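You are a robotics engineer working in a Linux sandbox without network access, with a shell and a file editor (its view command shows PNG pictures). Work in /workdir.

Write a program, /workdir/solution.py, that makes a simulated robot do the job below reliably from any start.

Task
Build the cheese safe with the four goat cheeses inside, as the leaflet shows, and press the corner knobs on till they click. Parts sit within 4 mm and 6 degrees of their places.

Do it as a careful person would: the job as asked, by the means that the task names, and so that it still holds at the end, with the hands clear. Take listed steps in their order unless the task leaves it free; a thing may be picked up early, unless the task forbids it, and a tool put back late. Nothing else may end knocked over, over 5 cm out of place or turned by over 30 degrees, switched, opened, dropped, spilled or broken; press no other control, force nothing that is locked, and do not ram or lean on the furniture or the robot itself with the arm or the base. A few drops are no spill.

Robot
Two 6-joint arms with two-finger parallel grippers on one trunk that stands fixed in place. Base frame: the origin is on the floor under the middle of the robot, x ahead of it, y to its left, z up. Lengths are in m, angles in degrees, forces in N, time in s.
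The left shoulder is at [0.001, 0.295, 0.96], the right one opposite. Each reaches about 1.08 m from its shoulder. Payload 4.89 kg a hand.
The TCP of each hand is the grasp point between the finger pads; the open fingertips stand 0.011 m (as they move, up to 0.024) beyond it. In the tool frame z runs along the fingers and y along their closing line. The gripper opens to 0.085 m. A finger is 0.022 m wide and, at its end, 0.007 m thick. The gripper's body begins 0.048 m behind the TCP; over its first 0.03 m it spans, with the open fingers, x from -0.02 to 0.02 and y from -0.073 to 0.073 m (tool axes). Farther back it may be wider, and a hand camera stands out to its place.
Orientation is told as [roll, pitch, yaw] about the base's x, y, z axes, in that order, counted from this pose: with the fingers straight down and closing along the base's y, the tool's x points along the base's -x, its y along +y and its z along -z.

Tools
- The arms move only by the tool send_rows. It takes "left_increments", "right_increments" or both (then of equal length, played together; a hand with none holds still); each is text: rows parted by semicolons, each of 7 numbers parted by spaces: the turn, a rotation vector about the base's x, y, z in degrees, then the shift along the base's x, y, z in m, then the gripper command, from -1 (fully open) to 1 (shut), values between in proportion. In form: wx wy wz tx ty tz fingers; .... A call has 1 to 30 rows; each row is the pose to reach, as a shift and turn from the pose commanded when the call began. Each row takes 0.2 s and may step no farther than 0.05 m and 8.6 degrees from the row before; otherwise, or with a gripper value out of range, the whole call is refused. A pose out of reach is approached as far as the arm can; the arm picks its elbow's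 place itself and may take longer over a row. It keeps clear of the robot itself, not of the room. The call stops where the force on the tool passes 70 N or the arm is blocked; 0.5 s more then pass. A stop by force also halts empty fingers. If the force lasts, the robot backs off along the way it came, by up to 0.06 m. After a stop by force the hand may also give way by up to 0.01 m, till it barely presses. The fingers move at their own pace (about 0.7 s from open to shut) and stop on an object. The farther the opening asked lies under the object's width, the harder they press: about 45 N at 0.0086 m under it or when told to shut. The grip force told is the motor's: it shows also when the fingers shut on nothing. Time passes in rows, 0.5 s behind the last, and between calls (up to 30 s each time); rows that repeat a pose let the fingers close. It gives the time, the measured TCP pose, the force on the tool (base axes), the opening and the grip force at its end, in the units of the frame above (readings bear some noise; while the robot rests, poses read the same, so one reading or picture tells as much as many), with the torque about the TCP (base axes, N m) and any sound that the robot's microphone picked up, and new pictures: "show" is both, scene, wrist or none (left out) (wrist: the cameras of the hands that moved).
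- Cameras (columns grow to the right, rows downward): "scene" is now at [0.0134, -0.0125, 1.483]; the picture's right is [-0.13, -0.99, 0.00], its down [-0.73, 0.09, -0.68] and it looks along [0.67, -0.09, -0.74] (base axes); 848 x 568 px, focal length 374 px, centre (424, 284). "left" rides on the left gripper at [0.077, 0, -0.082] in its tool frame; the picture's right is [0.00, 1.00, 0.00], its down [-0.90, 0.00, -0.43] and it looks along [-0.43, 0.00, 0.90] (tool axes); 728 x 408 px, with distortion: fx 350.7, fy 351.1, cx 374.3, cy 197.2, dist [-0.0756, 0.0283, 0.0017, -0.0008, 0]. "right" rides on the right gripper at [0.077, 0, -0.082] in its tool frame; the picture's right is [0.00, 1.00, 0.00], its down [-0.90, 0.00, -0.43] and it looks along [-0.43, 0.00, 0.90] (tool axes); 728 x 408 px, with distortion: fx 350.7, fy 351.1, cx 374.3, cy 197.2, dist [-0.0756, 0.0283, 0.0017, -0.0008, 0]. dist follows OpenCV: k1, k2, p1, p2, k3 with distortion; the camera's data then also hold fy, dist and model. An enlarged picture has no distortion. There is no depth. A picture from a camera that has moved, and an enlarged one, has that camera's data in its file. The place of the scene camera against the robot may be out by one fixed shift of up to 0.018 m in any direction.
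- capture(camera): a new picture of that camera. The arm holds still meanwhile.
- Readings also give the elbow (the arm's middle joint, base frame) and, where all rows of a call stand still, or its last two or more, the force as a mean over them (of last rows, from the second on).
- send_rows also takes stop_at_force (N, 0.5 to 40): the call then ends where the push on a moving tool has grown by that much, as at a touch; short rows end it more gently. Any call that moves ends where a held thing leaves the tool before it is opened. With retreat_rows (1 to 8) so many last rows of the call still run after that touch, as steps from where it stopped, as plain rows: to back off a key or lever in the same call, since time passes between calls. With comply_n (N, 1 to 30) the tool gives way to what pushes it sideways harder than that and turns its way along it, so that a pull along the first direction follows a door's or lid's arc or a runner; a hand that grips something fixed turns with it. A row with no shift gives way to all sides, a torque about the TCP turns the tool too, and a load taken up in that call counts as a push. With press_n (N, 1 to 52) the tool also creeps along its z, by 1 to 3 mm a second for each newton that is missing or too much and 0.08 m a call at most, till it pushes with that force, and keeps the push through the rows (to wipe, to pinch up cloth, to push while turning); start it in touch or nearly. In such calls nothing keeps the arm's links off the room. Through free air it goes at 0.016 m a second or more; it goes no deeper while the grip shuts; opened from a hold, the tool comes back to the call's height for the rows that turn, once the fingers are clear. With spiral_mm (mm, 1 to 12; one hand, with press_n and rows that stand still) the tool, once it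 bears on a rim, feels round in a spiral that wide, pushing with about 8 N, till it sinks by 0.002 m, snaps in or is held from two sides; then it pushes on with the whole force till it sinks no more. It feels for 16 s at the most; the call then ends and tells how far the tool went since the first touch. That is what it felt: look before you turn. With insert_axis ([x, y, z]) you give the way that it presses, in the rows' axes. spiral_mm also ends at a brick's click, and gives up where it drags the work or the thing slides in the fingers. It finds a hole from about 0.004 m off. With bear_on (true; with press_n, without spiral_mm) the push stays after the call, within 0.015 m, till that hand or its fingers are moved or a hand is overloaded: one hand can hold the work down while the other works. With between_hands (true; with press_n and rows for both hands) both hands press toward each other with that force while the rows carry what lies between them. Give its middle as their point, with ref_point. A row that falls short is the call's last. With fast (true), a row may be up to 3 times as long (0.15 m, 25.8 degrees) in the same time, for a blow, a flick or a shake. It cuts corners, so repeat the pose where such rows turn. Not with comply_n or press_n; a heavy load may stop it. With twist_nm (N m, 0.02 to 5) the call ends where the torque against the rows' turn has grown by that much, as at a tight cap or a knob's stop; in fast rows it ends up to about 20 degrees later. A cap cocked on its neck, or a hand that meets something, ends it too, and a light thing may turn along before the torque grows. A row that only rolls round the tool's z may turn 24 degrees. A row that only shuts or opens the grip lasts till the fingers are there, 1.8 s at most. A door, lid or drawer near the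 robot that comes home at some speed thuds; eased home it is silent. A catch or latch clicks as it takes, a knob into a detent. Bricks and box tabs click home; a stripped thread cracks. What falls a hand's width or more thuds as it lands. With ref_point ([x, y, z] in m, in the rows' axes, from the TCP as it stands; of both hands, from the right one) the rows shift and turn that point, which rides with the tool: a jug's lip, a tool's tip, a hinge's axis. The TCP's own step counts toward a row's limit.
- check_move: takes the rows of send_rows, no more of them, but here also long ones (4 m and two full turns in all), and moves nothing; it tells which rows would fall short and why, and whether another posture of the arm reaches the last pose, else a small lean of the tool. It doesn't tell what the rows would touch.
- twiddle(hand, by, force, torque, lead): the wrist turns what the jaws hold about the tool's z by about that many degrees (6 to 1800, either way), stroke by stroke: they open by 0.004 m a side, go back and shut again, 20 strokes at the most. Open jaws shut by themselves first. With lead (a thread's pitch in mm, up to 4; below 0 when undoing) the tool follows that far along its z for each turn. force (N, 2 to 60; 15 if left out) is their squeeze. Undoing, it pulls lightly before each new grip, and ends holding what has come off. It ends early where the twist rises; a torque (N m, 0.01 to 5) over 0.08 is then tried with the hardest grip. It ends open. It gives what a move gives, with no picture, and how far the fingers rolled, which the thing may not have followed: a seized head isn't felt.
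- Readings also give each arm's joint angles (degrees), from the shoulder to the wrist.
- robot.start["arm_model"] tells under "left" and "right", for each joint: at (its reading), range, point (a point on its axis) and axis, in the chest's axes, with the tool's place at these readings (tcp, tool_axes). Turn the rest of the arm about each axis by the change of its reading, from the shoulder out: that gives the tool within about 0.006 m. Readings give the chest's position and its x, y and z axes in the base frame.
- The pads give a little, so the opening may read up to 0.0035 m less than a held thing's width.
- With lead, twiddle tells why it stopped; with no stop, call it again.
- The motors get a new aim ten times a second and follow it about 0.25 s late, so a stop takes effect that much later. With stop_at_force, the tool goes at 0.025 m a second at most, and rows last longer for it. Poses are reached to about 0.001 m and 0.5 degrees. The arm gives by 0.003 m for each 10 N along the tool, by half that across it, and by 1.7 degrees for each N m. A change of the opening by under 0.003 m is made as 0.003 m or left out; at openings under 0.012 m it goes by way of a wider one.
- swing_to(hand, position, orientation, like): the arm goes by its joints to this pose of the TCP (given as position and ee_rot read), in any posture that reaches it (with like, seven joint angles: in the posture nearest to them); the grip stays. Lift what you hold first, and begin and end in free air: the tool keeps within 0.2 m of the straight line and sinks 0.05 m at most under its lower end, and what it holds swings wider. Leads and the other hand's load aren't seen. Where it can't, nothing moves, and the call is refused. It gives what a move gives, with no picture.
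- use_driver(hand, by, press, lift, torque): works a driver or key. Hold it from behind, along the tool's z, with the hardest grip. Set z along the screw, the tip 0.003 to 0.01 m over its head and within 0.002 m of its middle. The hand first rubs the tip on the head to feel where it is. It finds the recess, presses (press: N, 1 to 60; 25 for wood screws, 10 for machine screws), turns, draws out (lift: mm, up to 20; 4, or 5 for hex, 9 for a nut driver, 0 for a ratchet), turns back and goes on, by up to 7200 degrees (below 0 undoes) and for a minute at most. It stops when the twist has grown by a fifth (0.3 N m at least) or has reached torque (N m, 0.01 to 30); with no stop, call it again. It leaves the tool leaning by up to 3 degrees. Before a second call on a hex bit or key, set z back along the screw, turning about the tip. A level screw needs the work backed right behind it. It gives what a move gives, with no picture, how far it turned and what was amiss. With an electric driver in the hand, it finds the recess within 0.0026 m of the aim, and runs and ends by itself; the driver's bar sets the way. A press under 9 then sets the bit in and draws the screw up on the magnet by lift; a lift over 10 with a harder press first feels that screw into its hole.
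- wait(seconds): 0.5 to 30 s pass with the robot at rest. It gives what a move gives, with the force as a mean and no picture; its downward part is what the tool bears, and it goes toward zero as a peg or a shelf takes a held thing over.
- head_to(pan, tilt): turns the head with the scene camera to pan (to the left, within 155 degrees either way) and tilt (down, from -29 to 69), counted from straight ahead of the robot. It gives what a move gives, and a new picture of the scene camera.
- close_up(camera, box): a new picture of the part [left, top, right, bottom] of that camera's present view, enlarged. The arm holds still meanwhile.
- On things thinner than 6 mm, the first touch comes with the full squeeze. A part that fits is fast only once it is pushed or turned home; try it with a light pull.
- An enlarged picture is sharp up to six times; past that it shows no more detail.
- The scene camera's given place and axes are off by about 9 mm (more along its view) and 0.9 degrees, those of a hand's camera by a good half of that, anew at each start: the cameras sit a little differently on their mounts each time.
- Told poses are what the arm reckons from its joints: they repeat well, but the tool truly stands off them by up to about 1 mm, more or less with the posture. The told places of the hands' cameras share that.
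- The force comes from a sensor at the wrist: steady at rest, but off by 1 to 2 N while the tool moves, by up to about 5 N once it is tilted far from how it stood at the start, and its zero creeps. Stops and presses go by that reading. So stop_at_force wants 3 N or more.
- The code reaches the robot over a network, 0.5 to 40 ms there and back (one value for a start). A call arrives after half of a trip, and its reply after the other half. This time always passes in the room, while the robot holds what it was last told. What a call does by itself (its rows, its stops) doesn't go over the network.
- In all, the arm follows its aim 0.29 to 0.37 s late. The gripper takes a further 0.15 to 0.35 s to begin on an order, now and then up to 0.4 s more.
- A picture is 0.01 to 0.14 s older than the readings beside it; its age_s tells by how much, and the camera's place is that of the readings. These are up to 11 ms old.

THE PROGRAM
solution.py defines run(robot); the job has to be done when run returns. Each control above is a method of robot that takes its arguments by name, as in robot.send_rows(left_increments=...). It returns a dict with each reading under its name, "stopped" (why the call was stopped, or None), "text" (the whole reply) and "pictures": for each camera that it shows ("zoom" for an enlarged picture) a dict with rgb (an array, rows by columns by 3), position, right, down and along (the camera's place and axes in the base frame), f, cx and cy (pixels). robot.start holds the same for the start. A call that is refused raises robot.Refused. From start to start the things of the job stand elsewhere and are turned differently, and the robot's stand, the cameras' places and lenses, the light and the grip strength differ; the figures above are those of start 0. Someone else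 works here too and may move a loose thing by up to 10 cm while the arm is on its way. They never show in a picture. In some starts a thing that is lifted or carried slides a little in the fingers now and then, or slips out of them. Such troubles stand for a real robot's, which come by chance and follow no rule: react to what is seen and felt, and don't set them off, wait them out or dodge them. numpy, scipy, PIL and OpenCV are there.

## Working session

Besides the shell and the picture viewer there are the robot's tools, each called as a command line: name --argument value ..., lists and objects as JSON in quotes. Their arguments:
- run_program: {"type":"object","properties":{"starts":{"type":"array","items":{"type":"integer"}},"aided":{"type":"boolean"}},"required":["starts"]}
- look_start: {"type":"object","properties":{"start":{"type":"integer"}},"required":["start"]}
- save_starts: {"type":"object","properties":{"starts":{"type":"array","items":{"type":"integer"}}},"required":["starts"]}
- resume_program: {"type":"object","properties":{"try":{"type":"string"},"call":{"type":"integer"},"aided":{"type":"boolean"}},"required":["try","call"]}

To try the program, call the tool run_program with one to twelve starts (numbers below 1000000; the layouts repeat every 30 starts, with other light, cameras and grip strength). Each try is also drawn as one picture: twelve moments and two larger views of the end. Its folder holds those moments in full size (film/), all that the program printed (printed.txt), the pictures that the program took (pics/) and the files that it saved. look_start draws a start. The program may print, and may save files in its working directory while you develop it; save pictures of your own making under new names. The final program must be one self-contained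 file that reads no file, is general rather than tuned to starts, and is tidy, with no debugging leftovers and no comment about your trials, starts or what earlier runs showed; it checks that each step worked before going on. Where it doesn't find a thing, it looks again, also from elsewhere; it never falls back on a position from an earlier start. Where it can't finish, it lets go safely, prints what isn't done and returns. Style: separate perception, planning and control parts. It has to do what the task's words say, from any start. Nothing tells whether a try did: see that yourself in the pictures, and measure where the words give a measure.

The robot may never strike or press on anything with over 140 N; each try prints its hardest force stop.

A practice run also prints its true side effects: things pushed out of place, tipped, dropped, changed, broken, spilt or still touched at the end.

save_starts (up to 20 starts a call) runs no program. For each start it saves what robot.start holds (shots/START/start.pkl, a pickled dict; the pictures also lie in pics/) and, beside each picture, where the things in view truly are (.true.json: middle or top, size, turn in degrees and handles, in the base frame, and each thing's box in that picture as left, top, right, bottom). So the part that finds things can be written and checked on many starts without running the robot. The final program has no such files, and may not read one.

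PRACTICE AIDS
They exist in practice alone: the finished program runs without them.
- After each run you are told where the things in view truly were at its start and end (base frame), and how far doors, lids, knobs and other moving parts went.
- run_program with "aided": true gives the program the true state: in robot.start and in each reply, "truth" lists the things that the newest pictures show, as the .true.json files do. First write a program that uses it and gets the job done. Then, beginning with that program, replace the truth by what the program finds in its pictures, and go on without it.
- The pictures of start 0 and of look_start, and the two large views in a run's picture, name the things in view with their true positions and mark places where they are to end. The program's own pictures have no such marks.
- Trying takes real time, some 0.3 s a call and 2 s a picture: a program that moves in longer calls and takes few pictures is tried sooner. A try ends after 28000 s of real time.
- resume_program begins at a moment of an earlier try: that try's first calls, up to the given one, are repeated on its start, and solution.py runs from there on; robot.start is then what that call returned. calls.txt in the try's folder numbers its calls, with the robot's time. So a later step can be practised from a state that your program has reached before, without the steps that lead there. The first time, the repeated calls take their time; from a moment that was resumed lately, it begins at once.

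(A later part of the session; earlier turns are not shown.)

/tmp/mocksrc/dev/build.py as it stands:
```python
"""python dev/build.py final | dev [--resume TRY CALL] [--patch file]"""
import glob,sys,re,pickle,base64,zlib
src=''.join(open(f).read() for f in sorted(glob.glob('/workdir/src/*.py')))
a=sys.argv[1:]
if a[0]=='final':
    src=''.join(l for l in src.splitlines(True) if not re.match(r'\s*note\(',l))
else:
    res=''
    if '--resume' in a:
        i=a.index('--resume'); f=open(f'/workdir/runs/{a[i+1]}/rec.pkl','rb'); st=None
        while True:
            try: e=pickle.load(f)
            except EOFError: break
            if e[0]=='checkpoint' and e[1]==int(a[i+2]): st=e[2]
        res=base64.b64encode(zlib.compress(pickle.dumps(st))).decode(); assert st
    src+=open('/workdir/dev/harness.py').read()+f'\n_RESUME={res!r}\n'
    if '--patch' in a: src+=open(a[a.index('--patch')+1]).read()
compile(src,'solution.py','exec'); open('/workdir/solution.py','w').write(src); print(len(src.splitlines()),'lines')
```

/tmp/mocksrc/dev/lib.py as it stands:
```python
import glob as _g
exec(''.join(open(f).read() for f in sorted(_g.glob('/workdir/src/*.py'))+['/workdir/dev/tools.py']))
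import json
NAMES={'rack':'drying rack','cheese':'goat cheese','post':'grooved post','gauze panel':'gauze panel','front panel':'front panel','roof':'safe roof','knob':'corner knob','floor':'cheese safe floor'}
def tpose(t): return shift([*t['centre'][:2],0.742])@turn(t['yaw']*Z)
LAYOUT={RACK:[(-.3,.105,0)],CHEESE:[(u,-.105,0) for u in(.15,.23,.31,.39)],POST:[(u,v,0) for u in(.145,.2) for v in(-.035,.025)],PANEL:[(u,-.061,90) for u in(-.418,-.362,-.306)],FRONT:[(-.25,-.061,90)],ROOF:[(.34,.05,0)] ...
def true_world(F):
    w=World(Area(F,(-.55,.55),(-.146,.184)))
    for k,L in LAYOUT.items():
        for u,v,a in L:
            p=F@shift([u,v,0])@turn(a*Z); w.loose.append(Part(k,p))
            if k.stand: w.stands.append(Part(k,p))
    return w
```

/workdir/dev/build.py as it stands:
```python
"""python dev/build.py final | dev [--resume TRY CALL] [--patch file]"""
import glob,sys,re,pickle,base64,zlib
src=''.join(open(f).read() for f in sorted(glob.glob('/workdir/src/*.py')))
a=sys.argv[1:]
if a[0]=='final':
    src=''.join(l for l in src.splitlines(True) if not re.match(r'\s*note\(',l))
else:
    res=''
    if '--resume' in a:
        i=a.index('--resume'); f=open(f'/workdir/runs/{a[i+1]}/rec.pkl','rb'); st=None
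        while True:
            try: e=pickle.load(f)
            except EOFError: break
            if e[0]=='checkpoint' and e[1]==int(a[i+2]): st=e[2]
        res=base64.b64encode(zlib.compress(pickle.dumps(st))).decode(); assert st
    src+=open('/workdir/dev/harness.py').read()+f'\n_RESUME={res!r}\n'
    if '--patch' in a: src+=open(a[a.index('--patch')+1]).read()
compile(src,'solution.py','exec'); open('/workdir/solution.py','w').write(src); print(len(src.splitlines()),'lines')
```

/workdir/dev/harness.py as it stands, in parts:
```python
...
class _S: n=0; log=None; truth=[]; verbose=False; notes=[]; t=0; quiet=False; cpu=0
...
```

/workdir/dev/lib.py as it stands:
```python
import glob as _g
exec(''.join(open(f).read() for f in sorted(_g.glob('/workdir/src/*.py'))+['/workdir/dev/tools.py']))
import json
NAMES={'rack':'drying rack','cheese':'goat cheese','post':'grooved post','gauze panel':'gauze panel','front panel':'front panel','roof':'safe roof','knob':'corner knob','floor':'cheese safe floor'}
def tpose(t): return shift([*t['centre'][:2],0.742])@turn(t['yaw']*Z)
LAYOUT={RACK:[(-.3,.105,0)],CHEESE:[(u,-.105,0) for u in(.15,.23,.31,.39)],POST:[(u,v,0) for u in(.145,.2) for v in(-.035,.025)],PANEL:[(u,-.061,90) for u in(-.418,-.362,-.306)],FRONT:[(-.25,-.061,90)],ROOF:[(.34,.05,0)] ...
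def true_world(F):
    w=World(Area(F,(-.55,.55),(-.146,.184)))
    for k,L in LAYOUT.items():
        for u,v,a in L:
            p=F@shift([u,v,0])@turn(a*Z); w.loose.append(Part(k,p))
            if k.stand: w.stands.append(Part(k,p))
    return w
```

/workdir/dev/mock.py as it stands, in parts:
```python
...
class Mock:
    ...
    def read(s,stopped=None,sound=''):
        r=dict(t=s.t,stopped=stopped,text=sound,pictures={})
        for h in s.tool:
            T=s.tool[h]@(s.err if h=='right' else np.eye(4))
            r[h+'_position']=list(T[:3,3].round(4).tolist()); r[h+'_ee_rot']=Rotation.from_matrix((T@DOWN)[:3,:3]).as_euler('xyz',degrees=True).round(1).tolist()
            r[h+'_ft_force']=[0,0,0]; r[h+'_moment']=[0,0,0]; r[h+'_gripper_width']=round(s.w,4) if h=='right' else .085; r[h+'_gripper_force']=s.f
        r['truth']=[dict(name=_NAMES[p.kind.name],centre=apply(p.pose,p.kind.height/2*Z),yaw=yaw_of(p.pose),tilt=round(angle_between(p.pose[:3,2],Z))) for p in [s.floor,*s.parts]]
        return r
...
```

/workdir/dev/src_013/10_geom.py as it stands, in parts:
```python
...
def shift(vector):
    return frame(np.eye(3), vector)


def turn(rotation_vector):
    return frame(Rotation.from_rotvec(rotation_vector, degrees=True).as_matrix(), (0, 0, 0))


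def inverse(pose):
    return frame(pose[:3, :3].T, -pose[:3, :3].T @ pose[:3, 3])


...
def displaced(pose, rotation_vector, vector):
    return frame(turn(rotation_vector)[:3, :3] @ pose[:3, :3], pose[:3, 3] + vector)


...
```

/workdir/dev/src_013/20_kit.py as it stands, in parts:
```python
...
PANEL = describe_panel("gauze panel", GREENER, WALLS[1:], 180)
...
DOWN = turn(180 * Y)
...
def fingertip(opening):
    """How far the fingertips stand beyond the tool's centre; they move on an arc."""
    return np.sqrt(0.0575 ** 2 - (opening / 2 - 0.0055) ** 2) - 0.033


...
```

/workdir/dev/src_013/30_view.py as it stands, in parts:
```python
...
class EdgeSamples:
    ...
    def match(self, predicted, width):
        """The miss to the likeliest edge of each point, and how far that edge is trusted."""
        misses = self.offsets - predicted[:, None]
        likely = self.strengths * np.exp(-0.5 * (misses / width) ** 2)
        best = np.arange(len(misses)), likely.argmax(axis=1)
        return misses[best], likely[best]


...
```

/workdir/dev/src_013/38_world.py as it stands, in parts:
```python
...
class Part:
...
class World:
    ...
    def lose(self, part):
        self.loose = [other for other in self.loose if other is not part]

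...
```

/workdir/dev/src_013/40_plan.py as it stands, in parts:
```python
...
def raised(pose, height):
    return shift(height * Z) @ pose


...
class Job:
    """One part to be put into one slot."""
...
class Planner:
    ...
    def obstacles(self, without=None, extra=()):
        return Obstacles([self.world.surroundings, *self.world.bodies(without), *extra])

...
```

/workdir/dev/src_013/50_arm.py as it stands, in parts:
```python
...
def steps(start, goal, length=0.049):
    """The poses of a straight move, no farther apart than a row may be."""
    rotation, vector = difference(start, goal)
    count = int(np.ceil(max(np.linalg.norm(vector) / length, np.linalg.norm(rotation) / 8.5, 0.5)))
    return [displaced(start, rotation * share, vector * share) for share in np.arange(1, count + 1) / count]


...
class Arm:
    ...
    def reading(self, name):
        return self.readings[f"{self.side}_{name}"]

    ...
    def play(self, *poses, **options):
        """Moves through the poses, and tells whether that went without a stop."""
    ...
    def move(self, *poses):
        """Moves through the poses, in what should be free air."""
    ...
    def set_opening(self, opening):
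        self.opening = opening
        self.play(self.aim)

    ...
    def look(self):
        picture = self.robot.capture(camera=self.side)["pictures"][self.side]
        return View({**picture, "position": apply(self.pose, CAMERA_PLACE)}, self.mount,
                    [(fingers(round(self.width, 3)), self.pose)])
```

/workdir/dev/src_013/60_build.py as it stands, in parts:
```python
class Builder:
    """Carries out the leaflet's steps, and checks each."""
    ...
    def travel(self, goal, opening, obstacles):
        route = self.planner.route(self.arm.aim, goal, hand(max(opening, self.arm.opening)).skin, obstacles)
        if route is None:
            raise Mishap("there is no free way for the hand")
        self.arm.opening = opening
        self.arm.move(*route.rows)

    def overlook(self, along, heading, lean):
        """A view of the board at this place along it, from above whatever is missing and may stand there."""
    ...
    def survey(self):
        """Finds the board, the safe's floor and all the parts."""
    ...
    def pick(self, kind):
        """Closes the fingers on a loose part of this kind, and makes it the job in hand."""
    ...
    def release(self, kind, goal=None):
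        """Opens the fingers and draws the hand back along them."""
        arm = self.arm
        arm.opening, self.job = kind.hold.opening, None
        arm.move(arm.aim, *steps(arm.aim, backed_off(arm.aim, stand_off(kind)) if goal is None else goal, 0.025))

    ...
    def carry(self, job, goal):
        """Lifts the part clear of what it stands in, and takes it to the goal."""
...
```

View /workdir/view/a.png

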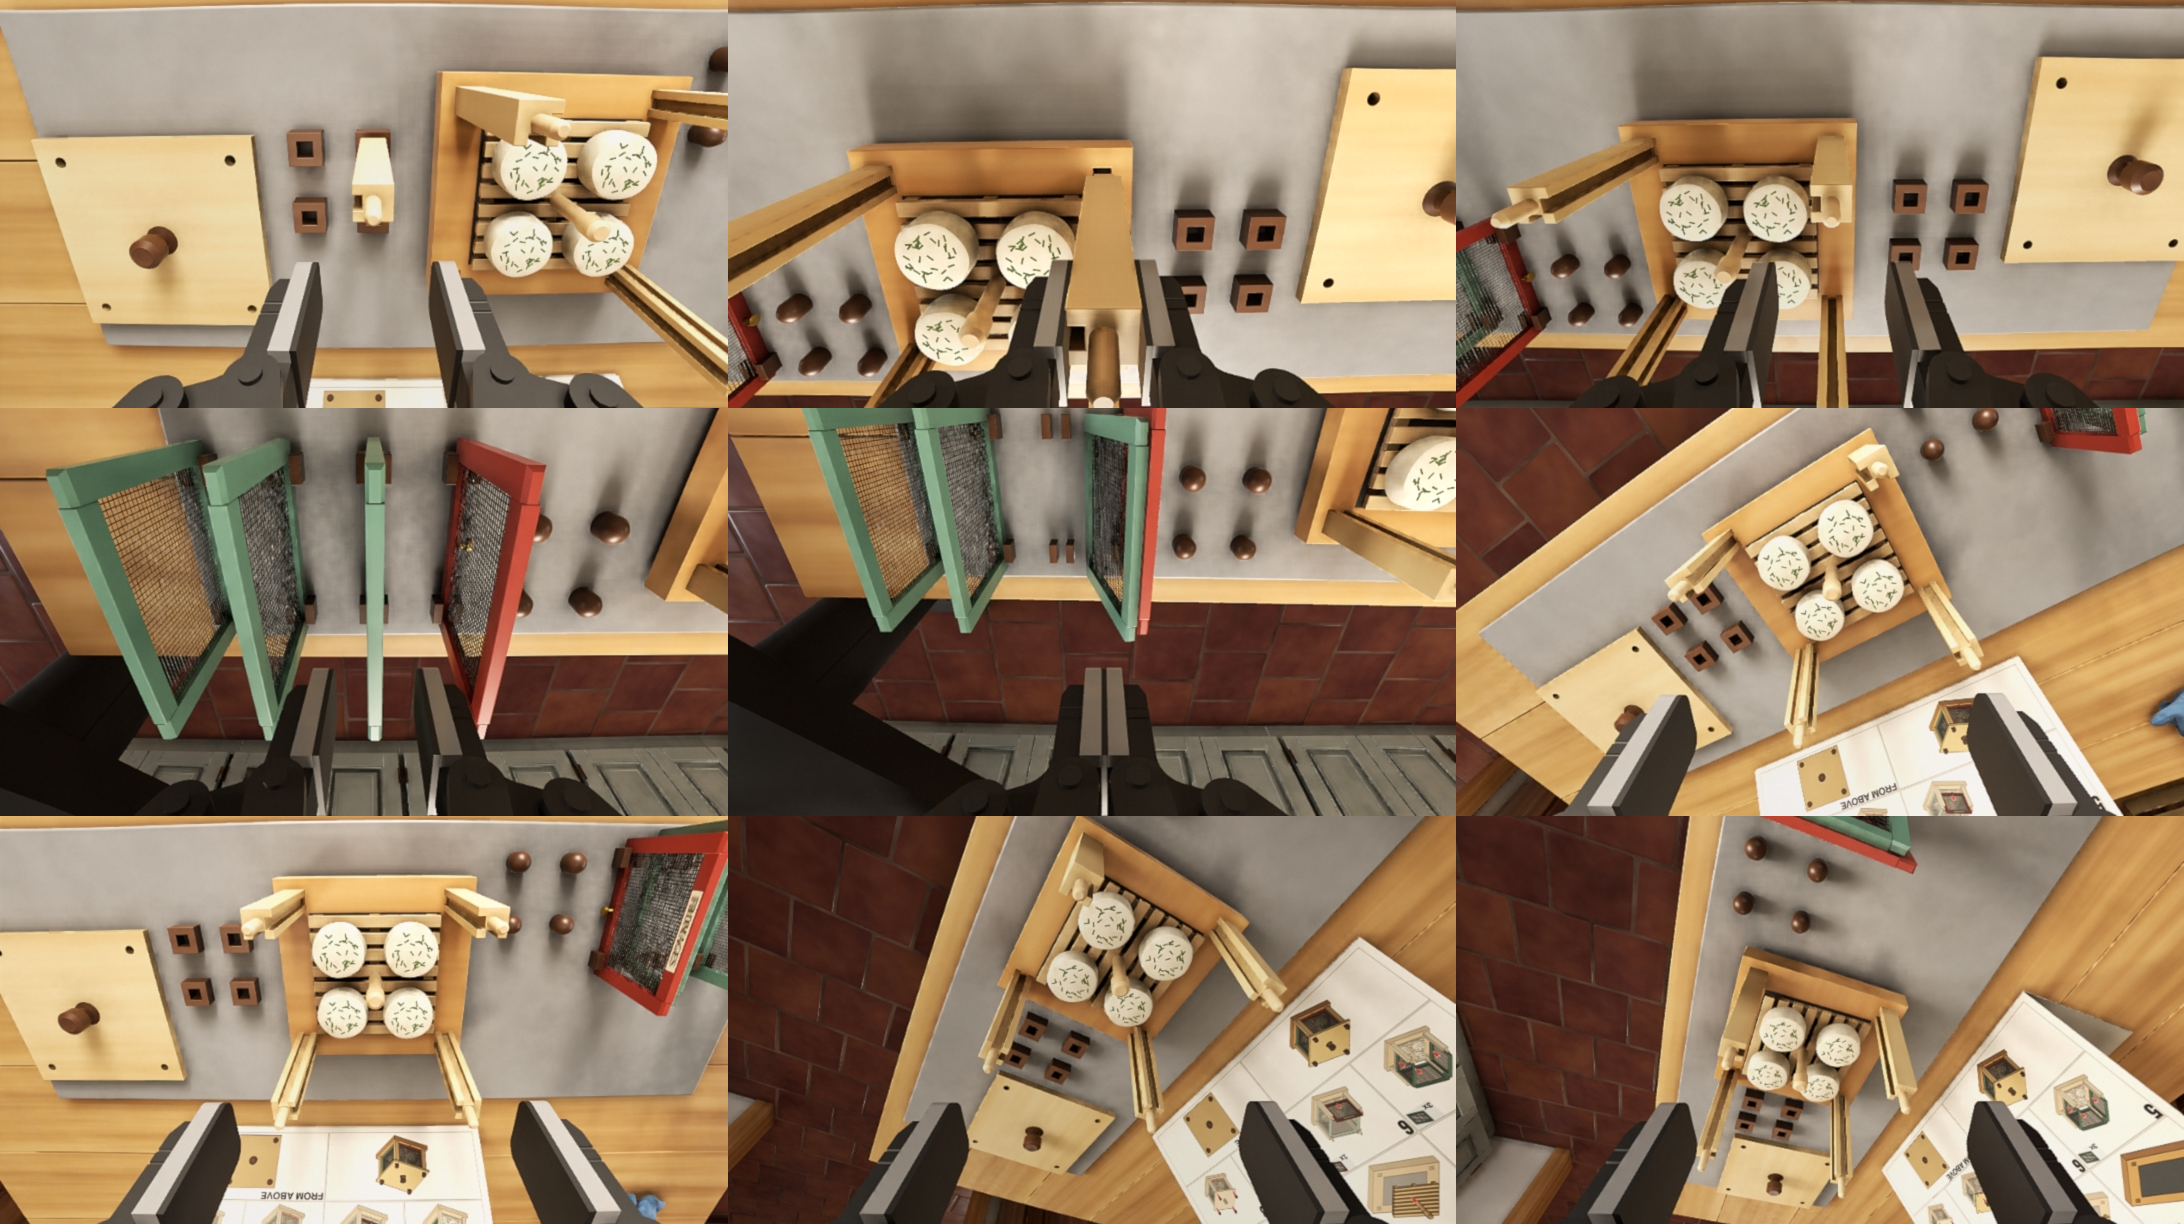

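```bash
cd /workdir && grep "== call" runs/013_start336/log.txt | tr '\n' ';'; sed -n 1,6p runs/013_start336/calls.txt; sed -n 96,102p runs/013_start336/calls.txt; grep -h -E " loose " runs/01[23]_*/log.txt | awk '{n=$0; sub(/.*q [0-9.]+\/[0-9]+ \(/,"",n); split(n,a," "); if (a[1]^2+a[2]^2>25) print FILENAME,$0}' | cut -c1-150 | head -20; grep -l gone runs/01[23]_*/log.txt; python - <<'E'
exec(open('/workdir/dev/data.py').read())
import re,collections
Q=collections.defaultdict(list)
for f in glob.glob('runs/01[23]_*/log.txt'):
    for l in open(f):
        m=re.match(r' loose (.*) q ([\d.]+)/(\d+).*tilt (\d+)',l)
        if m and int(m[4])<3: Q[m[1]].append(float(m[2]))
for k,v in Q.items(): print(k,len(v),np.percentile(v,[0,2,5,10,25,50]))
st=pickle.load(open('shots/0/start.pkl','rb')); print(st['arm_model']['right']['range'])
E
```

```text
== call 16 t 22 cpu 10 built 0;== call 25 t 46 cpu 12 built 1;== call 35 t 66 cpu 15 built 2;== call 45 t 87 cpu 21 built 3;== call 55 t 111 cpu 27 built 4;== call 65 t 132 cpu 31 built 5;== call 74 t 155 cpu 35 built 6;== call 83 t 175 cpu 40 built 7;== call 92 t 197 cpu 45 built 8;== call 102 t 222 cpu 50 built 9;== call 111 t 249 cpu 53 built 10;== call 120 t 272 cpu 55 built 11;== call 129 t 295 cpu 56 built 12;== call 138 t 320 cpu 59 built 13;== call 148 t 343 cpu 62 built 14;== call 160 t 368 cpu 65 built 15;== call 172 t 391 cpu 68 built 16;== call 184 t 416 cpu 72 built 17;1 2.4 s send_rows
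2 2.4 s capture
3 6.3 s send_rows
4 6.3 s capture
5 9.6 s send_rows
6 9.7 s capture
96 208.5 s send_rows
97 216.2 s send_rows
98 217.3 s send_rows
99 217.4 s capture
100 220.4 s send_rows
101 222.5 s send_rows
102 222.5 s capture
-  loose cheese q 0.92/384 (-66.6 20.4 0.7 mm; 0.0 0.0 0.0) err(0.3 0.4 -0.3; yaw 2.0 tilt 0)
-  loose post q 0.90/492 (-54.7 1.3 -0.0 mm; 0.0 0.0 -0.9) err(0.7 0.1 1.0; yaw 0.4 tilt 0)
-  loose post q 0.92/408 (-54.3 0.1 0.0 mm; 0.0 0.0 -1.0) err(0.2 -0.7 1.1; yaw 0.0 tilt 0)
-  loose post q 0.92/429 (-54.5 0.9 0.1 mm; 0.0 0.0 -1.1) err(0.1 -0.0 -0.3; yaw 0.2 tilt 0)
-  loose post q 0.78/528 (56.0 -1.2 0.1 mm; 0.0 0.0 -2.3) err(0.3 -0.3 -0.1; yaw -0.6 tilt 0)
-  loose rack q 0.90/4697 (-49.4 -16.8 0.7 mm; 0.0 0.0 -0.4) err(-0.2 0.6 1.6; yaw 0.2 tilt 0)
-  loose knob q 0.73/132 (4.0 16.5 0.0 mm; 0.0 0.0 0.0) err(-0.2 0.3 2.8; yaw 13.6 tilt 85)
-  loose knob q 0.74/138 (-6.9 -15.4 0.0 mm; 0.0 0.0 0.0) err(0.3 1.1 2.9; yaw 25.6 tilt 90)
-  loose knob q 0.67/81 (5.0 -0.4 0.0 mm; 0.0 0.0 0.0) err(-0.1 1.2 1.4; yaw 27.6 tilt 90)
-  loose knob q 0.65/51 (-118.8 -53.5 -0.0 mm; 0.0 0.0 0.0) err(-118.9 -53.8 1.2; yaw 37.6 tilt 90)
-  loose knob q 0.82/117 (118.8 54.8 0.0 mm; 0.0 0.0 0.0) err(-0.1 0.9 1.2; yaw 37.6 tilt 90)
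-  loose knob q 0.61/54 (-117.2 -54.1 -0.1 mm; 0.0 0.0 0.0) err(-117.3 -53.1 1.1; yaw 37.6 tilt 90)
-  loose knob q 0.82/114 (117.2 54.0 0.0 mm; 0.0 0.0 0.0) err(-0.1 0.9 1.2; yaw 37.6 tilt 90)
-  loose knob q 0.70/60 (-114.0 -53.4 0.1 mm; 0.0 0.0 0.0) err(-114.0 -53.6 1.1; yaw 37.6 tilt 90)
-  loose knob q 0.82/114 (114.0 54.4 0.1 mm; 0.0 0.0 0.0) err(0.0 0.8 1.2; yaw 37.6 tilt 90)
-  loose knob q 0.63/81 (8.3 -2.6 0.1 mm; 0.0 0.0 0.0) err(1.2 1.2 1.2; yaw 41.6 tilt 90)
-  loose knob q 0.69/48 (-104.3 70.4 0.0 mm; 0.0 0.0 0.0) err(-103.4 71.8 1.0; yaw -140.4 tilt 90)
-  loose knob q 0.67/63 (-30.2 71.0 0.1 mm; 0.0 0.0 0.0) err(63.3 210.7 1.7; yaw -135.4 tilt 90)
-  loose post q 0.92/489 (-54.9 0.9 0.1 mm; 0.0 0.0 -0.3) err(0.3 0.1 0.6; yaw 0.1 tilt 0)
-  loose rack q 0.92/4937 (17.9 -0.5 -0.1 mm; 0.0 0.0 0.0) err(-11.0 0.7 -0.8; yaw 0.1 tilt 0)
rack 29 [0.83   0.8356 0.84   0.848  0.88   0.9   ]
cheese 101 [0.82 0.88 0.89 0.91 0.93 0.96]
post 94 [0.78   0.7886 0.8    0.82   0.87   0.91  ]
gauze panel 65 [0.74   0.7824 0.87   0.88   0.9    0.93  ]
front panel 21 [0.77  0.786 0.81  0.83  0.87  0.88 ]
roof 23 [0.97  0.97  0.971 0.98  0.98  0.99 ]
knob 88 [0.52   0.6148 0.7215 0.884  0.94   0.98  ]
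[[-170.0, 170.0], [-95.0, 112.0], [0.0, 0.0], [2.0, 164.0], [-66.0, 273.0], [-170.0, 170.0], [-175.0, 175.0]]
```

```bash
cd /workdir && cat > dev/x_pinch.py <<'E'

def _flat():
    T=[t for t in _S.truth if 'panel' in t['name'] and t['tilt']>45]; print('flat',T)
    t=T[0]; return shift(t['centre'])@turn(t['yaw']*Z)
def _build(self):
    self.survey(); arm,world=self.arm,self.world; F=world.floor
    self.pick(PANEL); job=self.job
    self.carry(job,F@shift((-0.25,0.04,0.008))@turn(-15*X)@job.grip)
    self.release(PANEL); world.lose(job.part)
    v=self.overlook(-0.25,45,10); C=_flat()
    if C[:3,1]@F[:3,1]<0: C=C@turn(180*Z)
    # C: centre, x along rails, y toward the far rail
    pose=C@turn(-90*X)@shift(-0.0585*Z); part=Part(PANEL,pose); world.loose.append(part)
    tip=fingertip(0.012)
    def tool(z): return C@shift((0,-0.0525,z-0.0035+tip))@turn(0*Z)@DOWN
    self.travel(tool(0.06),0.024,self.planner.obstacles()); arm.look()
    arm.play(tool(0.012)); arm.play(*steps(tool(0.012),tool(-0.002),0.0015),stop_at_force=3)
    print('tips over board',(arm.pose[2,3]-fingertip(arm.width))-0.742, arm.readings['stopped']); arm.look()
    arm.set_opening(0.0); print('pinch',arm.width,arm.reading('gripper_force'),arm.reading('ft_force')); arm.look()
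    grip=inverse(pose)@arm.pose; job=Job(part,0,grip,None)
    arm.play(*steps(arm.aim,raised(arm.aim,0.03),0.008)); print('lifted',arm.width,arm.reading('ft_force'),arm.reading('moment')); arm.look(); _flat()
    front=world.board.ys[0]
    rest=F@shift((-0.02,front-0.048+0.117,0.0035))@turn(90*X)
    # the safe is in the way at u=0: use the place where the cheeses were
    rest=F@shift((0.33,front-0.048+0.117,0.0035))@turn(90*X)
    rest=F@shift((-0.33,0.07,0.0035))@turn(90*X)@shift(-0.0585*Z)
    arm.move(raised(arm.aim,0.13)); arm.look(); _flat()
    arm.move(displaced(arm.aim,40*Z,(0.05,0.05,0))); arm.look(); _flat()
    arm.move(displaced(arm.aim,30*F[:3,0],(0,0,0.03))); arm.look(); print([t for t in _S.truth if 'panel' in t['name']]); print(arm.width)
Builder.build=_build
E
python dev/build.py dev --resume 013_start336 102 --patch dev/x_pinch.py
```

```text
2034 lines
```

resume_program --try "runs/013_start336" --call 102 --aided true

```text
start 336: the program ran to its end; ended at 268 s after 24 calls; force stops 1, the hardest at 71 N; side effects: none; picture: runs/014_start336/film.png
truly, at the start (base frame, m): cheese safe floor middle [0.814, -0.262, 0.757], turned -46.0 degrees; drying rack middle [0.678, 0.026, 0.776], turned -46.0 degrees; goat cheese middle [0.844, -0.442, 0.753], turned -46.0 degrees; goat cheese middle [0.9, -0.499, 0.753], turned -46.0 degrees; goat cheese middle [0.956, -0.556, 0.753], turned -46.0 degrees; goat cheese middle [1.012, -0.614, 0.753], turned -46.0 degrees; grooved post middle [0.89, -0.39, 0.82], turned -46.0 degrees; grooved post middle [0.928, -0.429, 0.82], turned -46.0 degrees; grooved post middle [0.933, -0.348, 0.82], turned -46.0 degrees; grooved post middle [0.971, -0.387, 0.82], turned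 -46.0 degrees; gauze panel middle [0.477, -0.006, 0.801], turned 44.0 degrees; gauze panel middle [0.516, -0.046, 0.801], turned 44.0 degrees; gauze panel middle [0.555, -0.086, 0.801], turned 44.0 degrees; front panel middle [0.598, -0.13, 0.801], turned 44.0 degrees; safe roof middle [1.087, -0.469, 0.762], turned -46.0 degrees; corner knob middle [0.6, -0.198, 0.753], turned -46.0 degrees
truly, at the end (base frame, m): cheese safe floor middle [0.814, -0.262, 0.757], turned -46.0 degrees; drying rack middle [0.813, -0.261, 0.806], turned -46.0 degrees; goat cheese middle [0.813, -0.309, 0.794], turned -29.0 degrees; goat cheese middle [0.814, -0.215, 0.794], turned -46.0 degrees; goat cheese middle [0.859, -0.263, 0.794], turned -44.0 degrees; goat cheese middle [0.767, -0.261, 0.794], turned -46.0 degrees; grooved post middle [0.92, -0.263, 0.831], turned 135.0 degrees; grooved post middle [0.815, -0.156, 0.831], turned -136.0 degrees; grooved post middle [0.812, -0.368, 0.831], turned 44.0 degrees; grooved post middle [0.707, -0.26, 0.831], turned -45.0 degrees; gauze panel middle [0.477, -0.006, 0.801], turned 44.0 degrees; gauze panel middle [0.715, -0.008, 0.745], turned -46.0 degrees; gauze panel middle [0.555, -0.086, 0.801], turned 44.0 degrees; front panel middle [0.6, -0.128, 0.801], turned 44.0 degrees; safe roof middle [1.087, -0.469, 0.762], turned -46.0 degrees; corner knob middle [0.6, -0.198, 0.753], turned -46.0 degrees
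flat [{'name': 'gauze panel', 'centre': [0.715, -0.008, 0.745], 'size': [0.139, 0.007, 0.117], 'yaw': -46.0, 'tilt': 90, 'foot_top_z': [0.742, 0.749]}]
tips over board 0.05119168186682432 stopped in row 1 (right hand): the force on the tool changed by as much as was asked; the commanded pose now lies on the row's line, as far along as the tool got
pinch 0.0 21.4 [1.2, 0.5, 9.1]
lifted 0.0 [0.6, 0.0, -0.2] [-0.01, 0.12, -0.01]
flat [{'name': 'gauze panel', 'centre': [0.715, -0.008, 0.745], 'size': [0.139, 0.007, 0.117], 'yaw': -46.0, 'tilt': 90, 'foot_top_z': [0.742, 0.749]}]
flat [{'name': 'gauze panel', 'centre': [0.715, -0.008, 0.745], 'size': [0.139, 0.007, 0.117], 'yaw': -46.0, 'tilt': 90, 'foot_top_z': [0.742, 0.749]}]
flat [{'name': 'gauze panel', 'centre': [0.715, -0.008, 0.745], 'size': [0.139, 0.007, 0.117], 'yaw': -46.0, 'tilt': 90, 'foot_top_z': [0.742, 0.749]}]
[{'name': 'gauze panel', 'centre': [0.477, -0.006, 0.801], 'size': [0.139, 0.007, 0.117], 'yaw': 44.0, 'tilt': 0, 'foot_top_z': [0.742, 0.859]}, {'name': 'gauze panel', 'centre': [0.715, -0.008, 0.745], 'size': [0.139, 0.007, 0.117], 'yaw': -46.0, 'tilt': 90, 'foot_top_z': [0.742, 0.749]}, {'name': 'gauze panel', 'centre': [0.555, -0.086, 0.801], 'size': [0.139, 0.007, 0.117], 'yaw': 44.0, 'tilt': 0, 'foot_top_z': [0.742, 0.859]}, {'name': 'front panel', 'centre': [0.6, -0.128, 0.801], 'size': [0.139, 0.017, 0.117], 'yaw': 44.0, 'tilt': 0, 'foot_top_z': [0.742, 0.859]}]
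0.0
The cheese safe is built.
end: calls 24 t 267.9 cpu 9
```

```bash
cd /workdir; cut -c1-220 runs/014_start336/log.txt | head -60
```

```text
  job gauze panel 1 0 180 5 219.4109
  option 84.8872 15
  job gauze panel 2 180 180 0 220.3809
  option 56.1245 11
  job gauze panel 1 180 0 5 228.3463
  option 79.8085 14
  job gauze panel 2 180 0 0 229.3809
   #1 227.7 send_rows n11  [0.515, -0.0463, 0.9198] [0.2, 0.3, -135.7] F [0.9, 0.1, 0.5] M [0.02, 0.15, -0.01] w 0.0264 0.1  
   #2 capture
  facings gauze panel [299] False
 loose gauze panel q 0.93/789 (-0.2 -0.0 0.1 mm; 0.0 0.0 0.0) err(-0.8 0.7 0.7; yaw 0.5 tilt 0)
   #3 230.8 send_rows n2 {'stop_at_force': 4} [0.515, -0.0461, 0.8672] [0.0, 0.2, -135.6] F [1.1, 0.8, 0.4] M [-0.11, 0.16, 0.02] w 0.0264 0.1  
   #4 232.1 send_rows n1  [0.5149, -0.0461, 0.8672] [0.0, 0.2, -135.6] F [0.7, 0.9, 0.1] M [-0.1, 0.1, 0.02] w 0.0068 29.4  
   #5 240.5 send_rows n30  [0.7022, 0.0079, 0.9943] [-2.9, 8.5, 26.6] F [0.3, 0.1, 0.3] M [0.0, 0.02, 0.02] w 0.0068 29.3  
   #6 244.4 send_rows n16  [0.6884, -0.0322, 0.87] [14.9, 0.4, 134.5] F [1.2, 1.1, 0.9] M [-0.08, 0.13, 0.03] w 0.0068 29.6  
   #7 246.3 send_rows n4  [0.6983, -0.0223, 0.9213] [15.0, 0.1, 134.5] F [0.0, 0.1, 0.0] M [0.02, -0.01, 0.02] w 0.026 0.1  
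   #8 250.6 send_rows n17  [0.5405, -0.0812, 1.0423] [0.1, -10.2, -0.6] F [1.6, -0.6, -0.7] M [0.1, 0.21, 0.01] w 0.0853 0.0  
   #9 capture
   #10 257.9 send_rows n15  [0.6774, -0.0446, 0.8266] [0.0, 0.1, -46.1] F [1.3, 0.7, -0.2] M [-0.11, 0.2, -0.01] w 0.024 0.0  
   #11 capture
   #12 259.1 send_rows n1  [0.6824, -0.0441, 0.816] [-4.6, -0.6, -46.0] F [0.7, 0.5, 3.4] M [-0.15, 0.18, -0.02] w 0.024 0.6 stopped in row 1 (right hand): the force on the tool passed its limit at 71 N (the reading ['st
   #13 260.0 send_rows n10 {'stop_at_force': 3} [0.6825, -0.0435, 0.8173] [-3.3, -0.5, -45.9] F [0.8, 0.1, 2.6] M [-0.08, 0.2, -0.01] w 0.0244 1.3 stopped in row 1 (right hand): the force on the tool changed by as much a
   #14 capture
   #15 261.6 send_rows n1  [0.6828, -0.0434, 0.8201] [-3.0, -0.7, -45.9] F [1.2, 0.5, 9.1] M [-0.22, 0.34, 0.02] w 0.0 21.4  ['stops so far: 1, the hardest at 71 N']
   #16 capture
   #17 263.2 send_rows n4  [0.6825, -0.0436, 0.8461] [-2.5, -0.6, -45.9] F [0.6, 0.0, -0.2] M [-0.01, 0.12, -0.01] w 0.0 21.7  ['stops so far: 1, the hardest at 71 N']
   #18 capture
   #19 264.6 send_rows n3  [0.6817, -0.0434, 0.9767] [-2.5, -0.7, -45.9] F [0.5, -0.4, 0.0] M [0.06, 0.08, 0.0] w 0.0 21.5  ['stops so far: 1, the hardest at 71 N']
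   #20 capture
   #21 266.4 send_rows n5  [0.7321, 0.0055, 0.9759] [-2.7, -0.5, -6.2] F [-0.2, 0.1, 1.1] M [-0.01, -0.04, 0.0] w 0.0 21.6  ['stops so far: 1, the hardest at 71 N']
   #22 capture
   #23 267.9 send_rows n4  [0.7328, 0.0059, 1.0062] [21.5, -19.1, -10.0] F [1.2, 0.1, -2.0] M [0.09, 0.03, -0.01] w 0.0 21.3  ['stops so far: 1, the hardest at 71 N']
   #24 capture
end: calls 24 t 267.9 cpu 9
```

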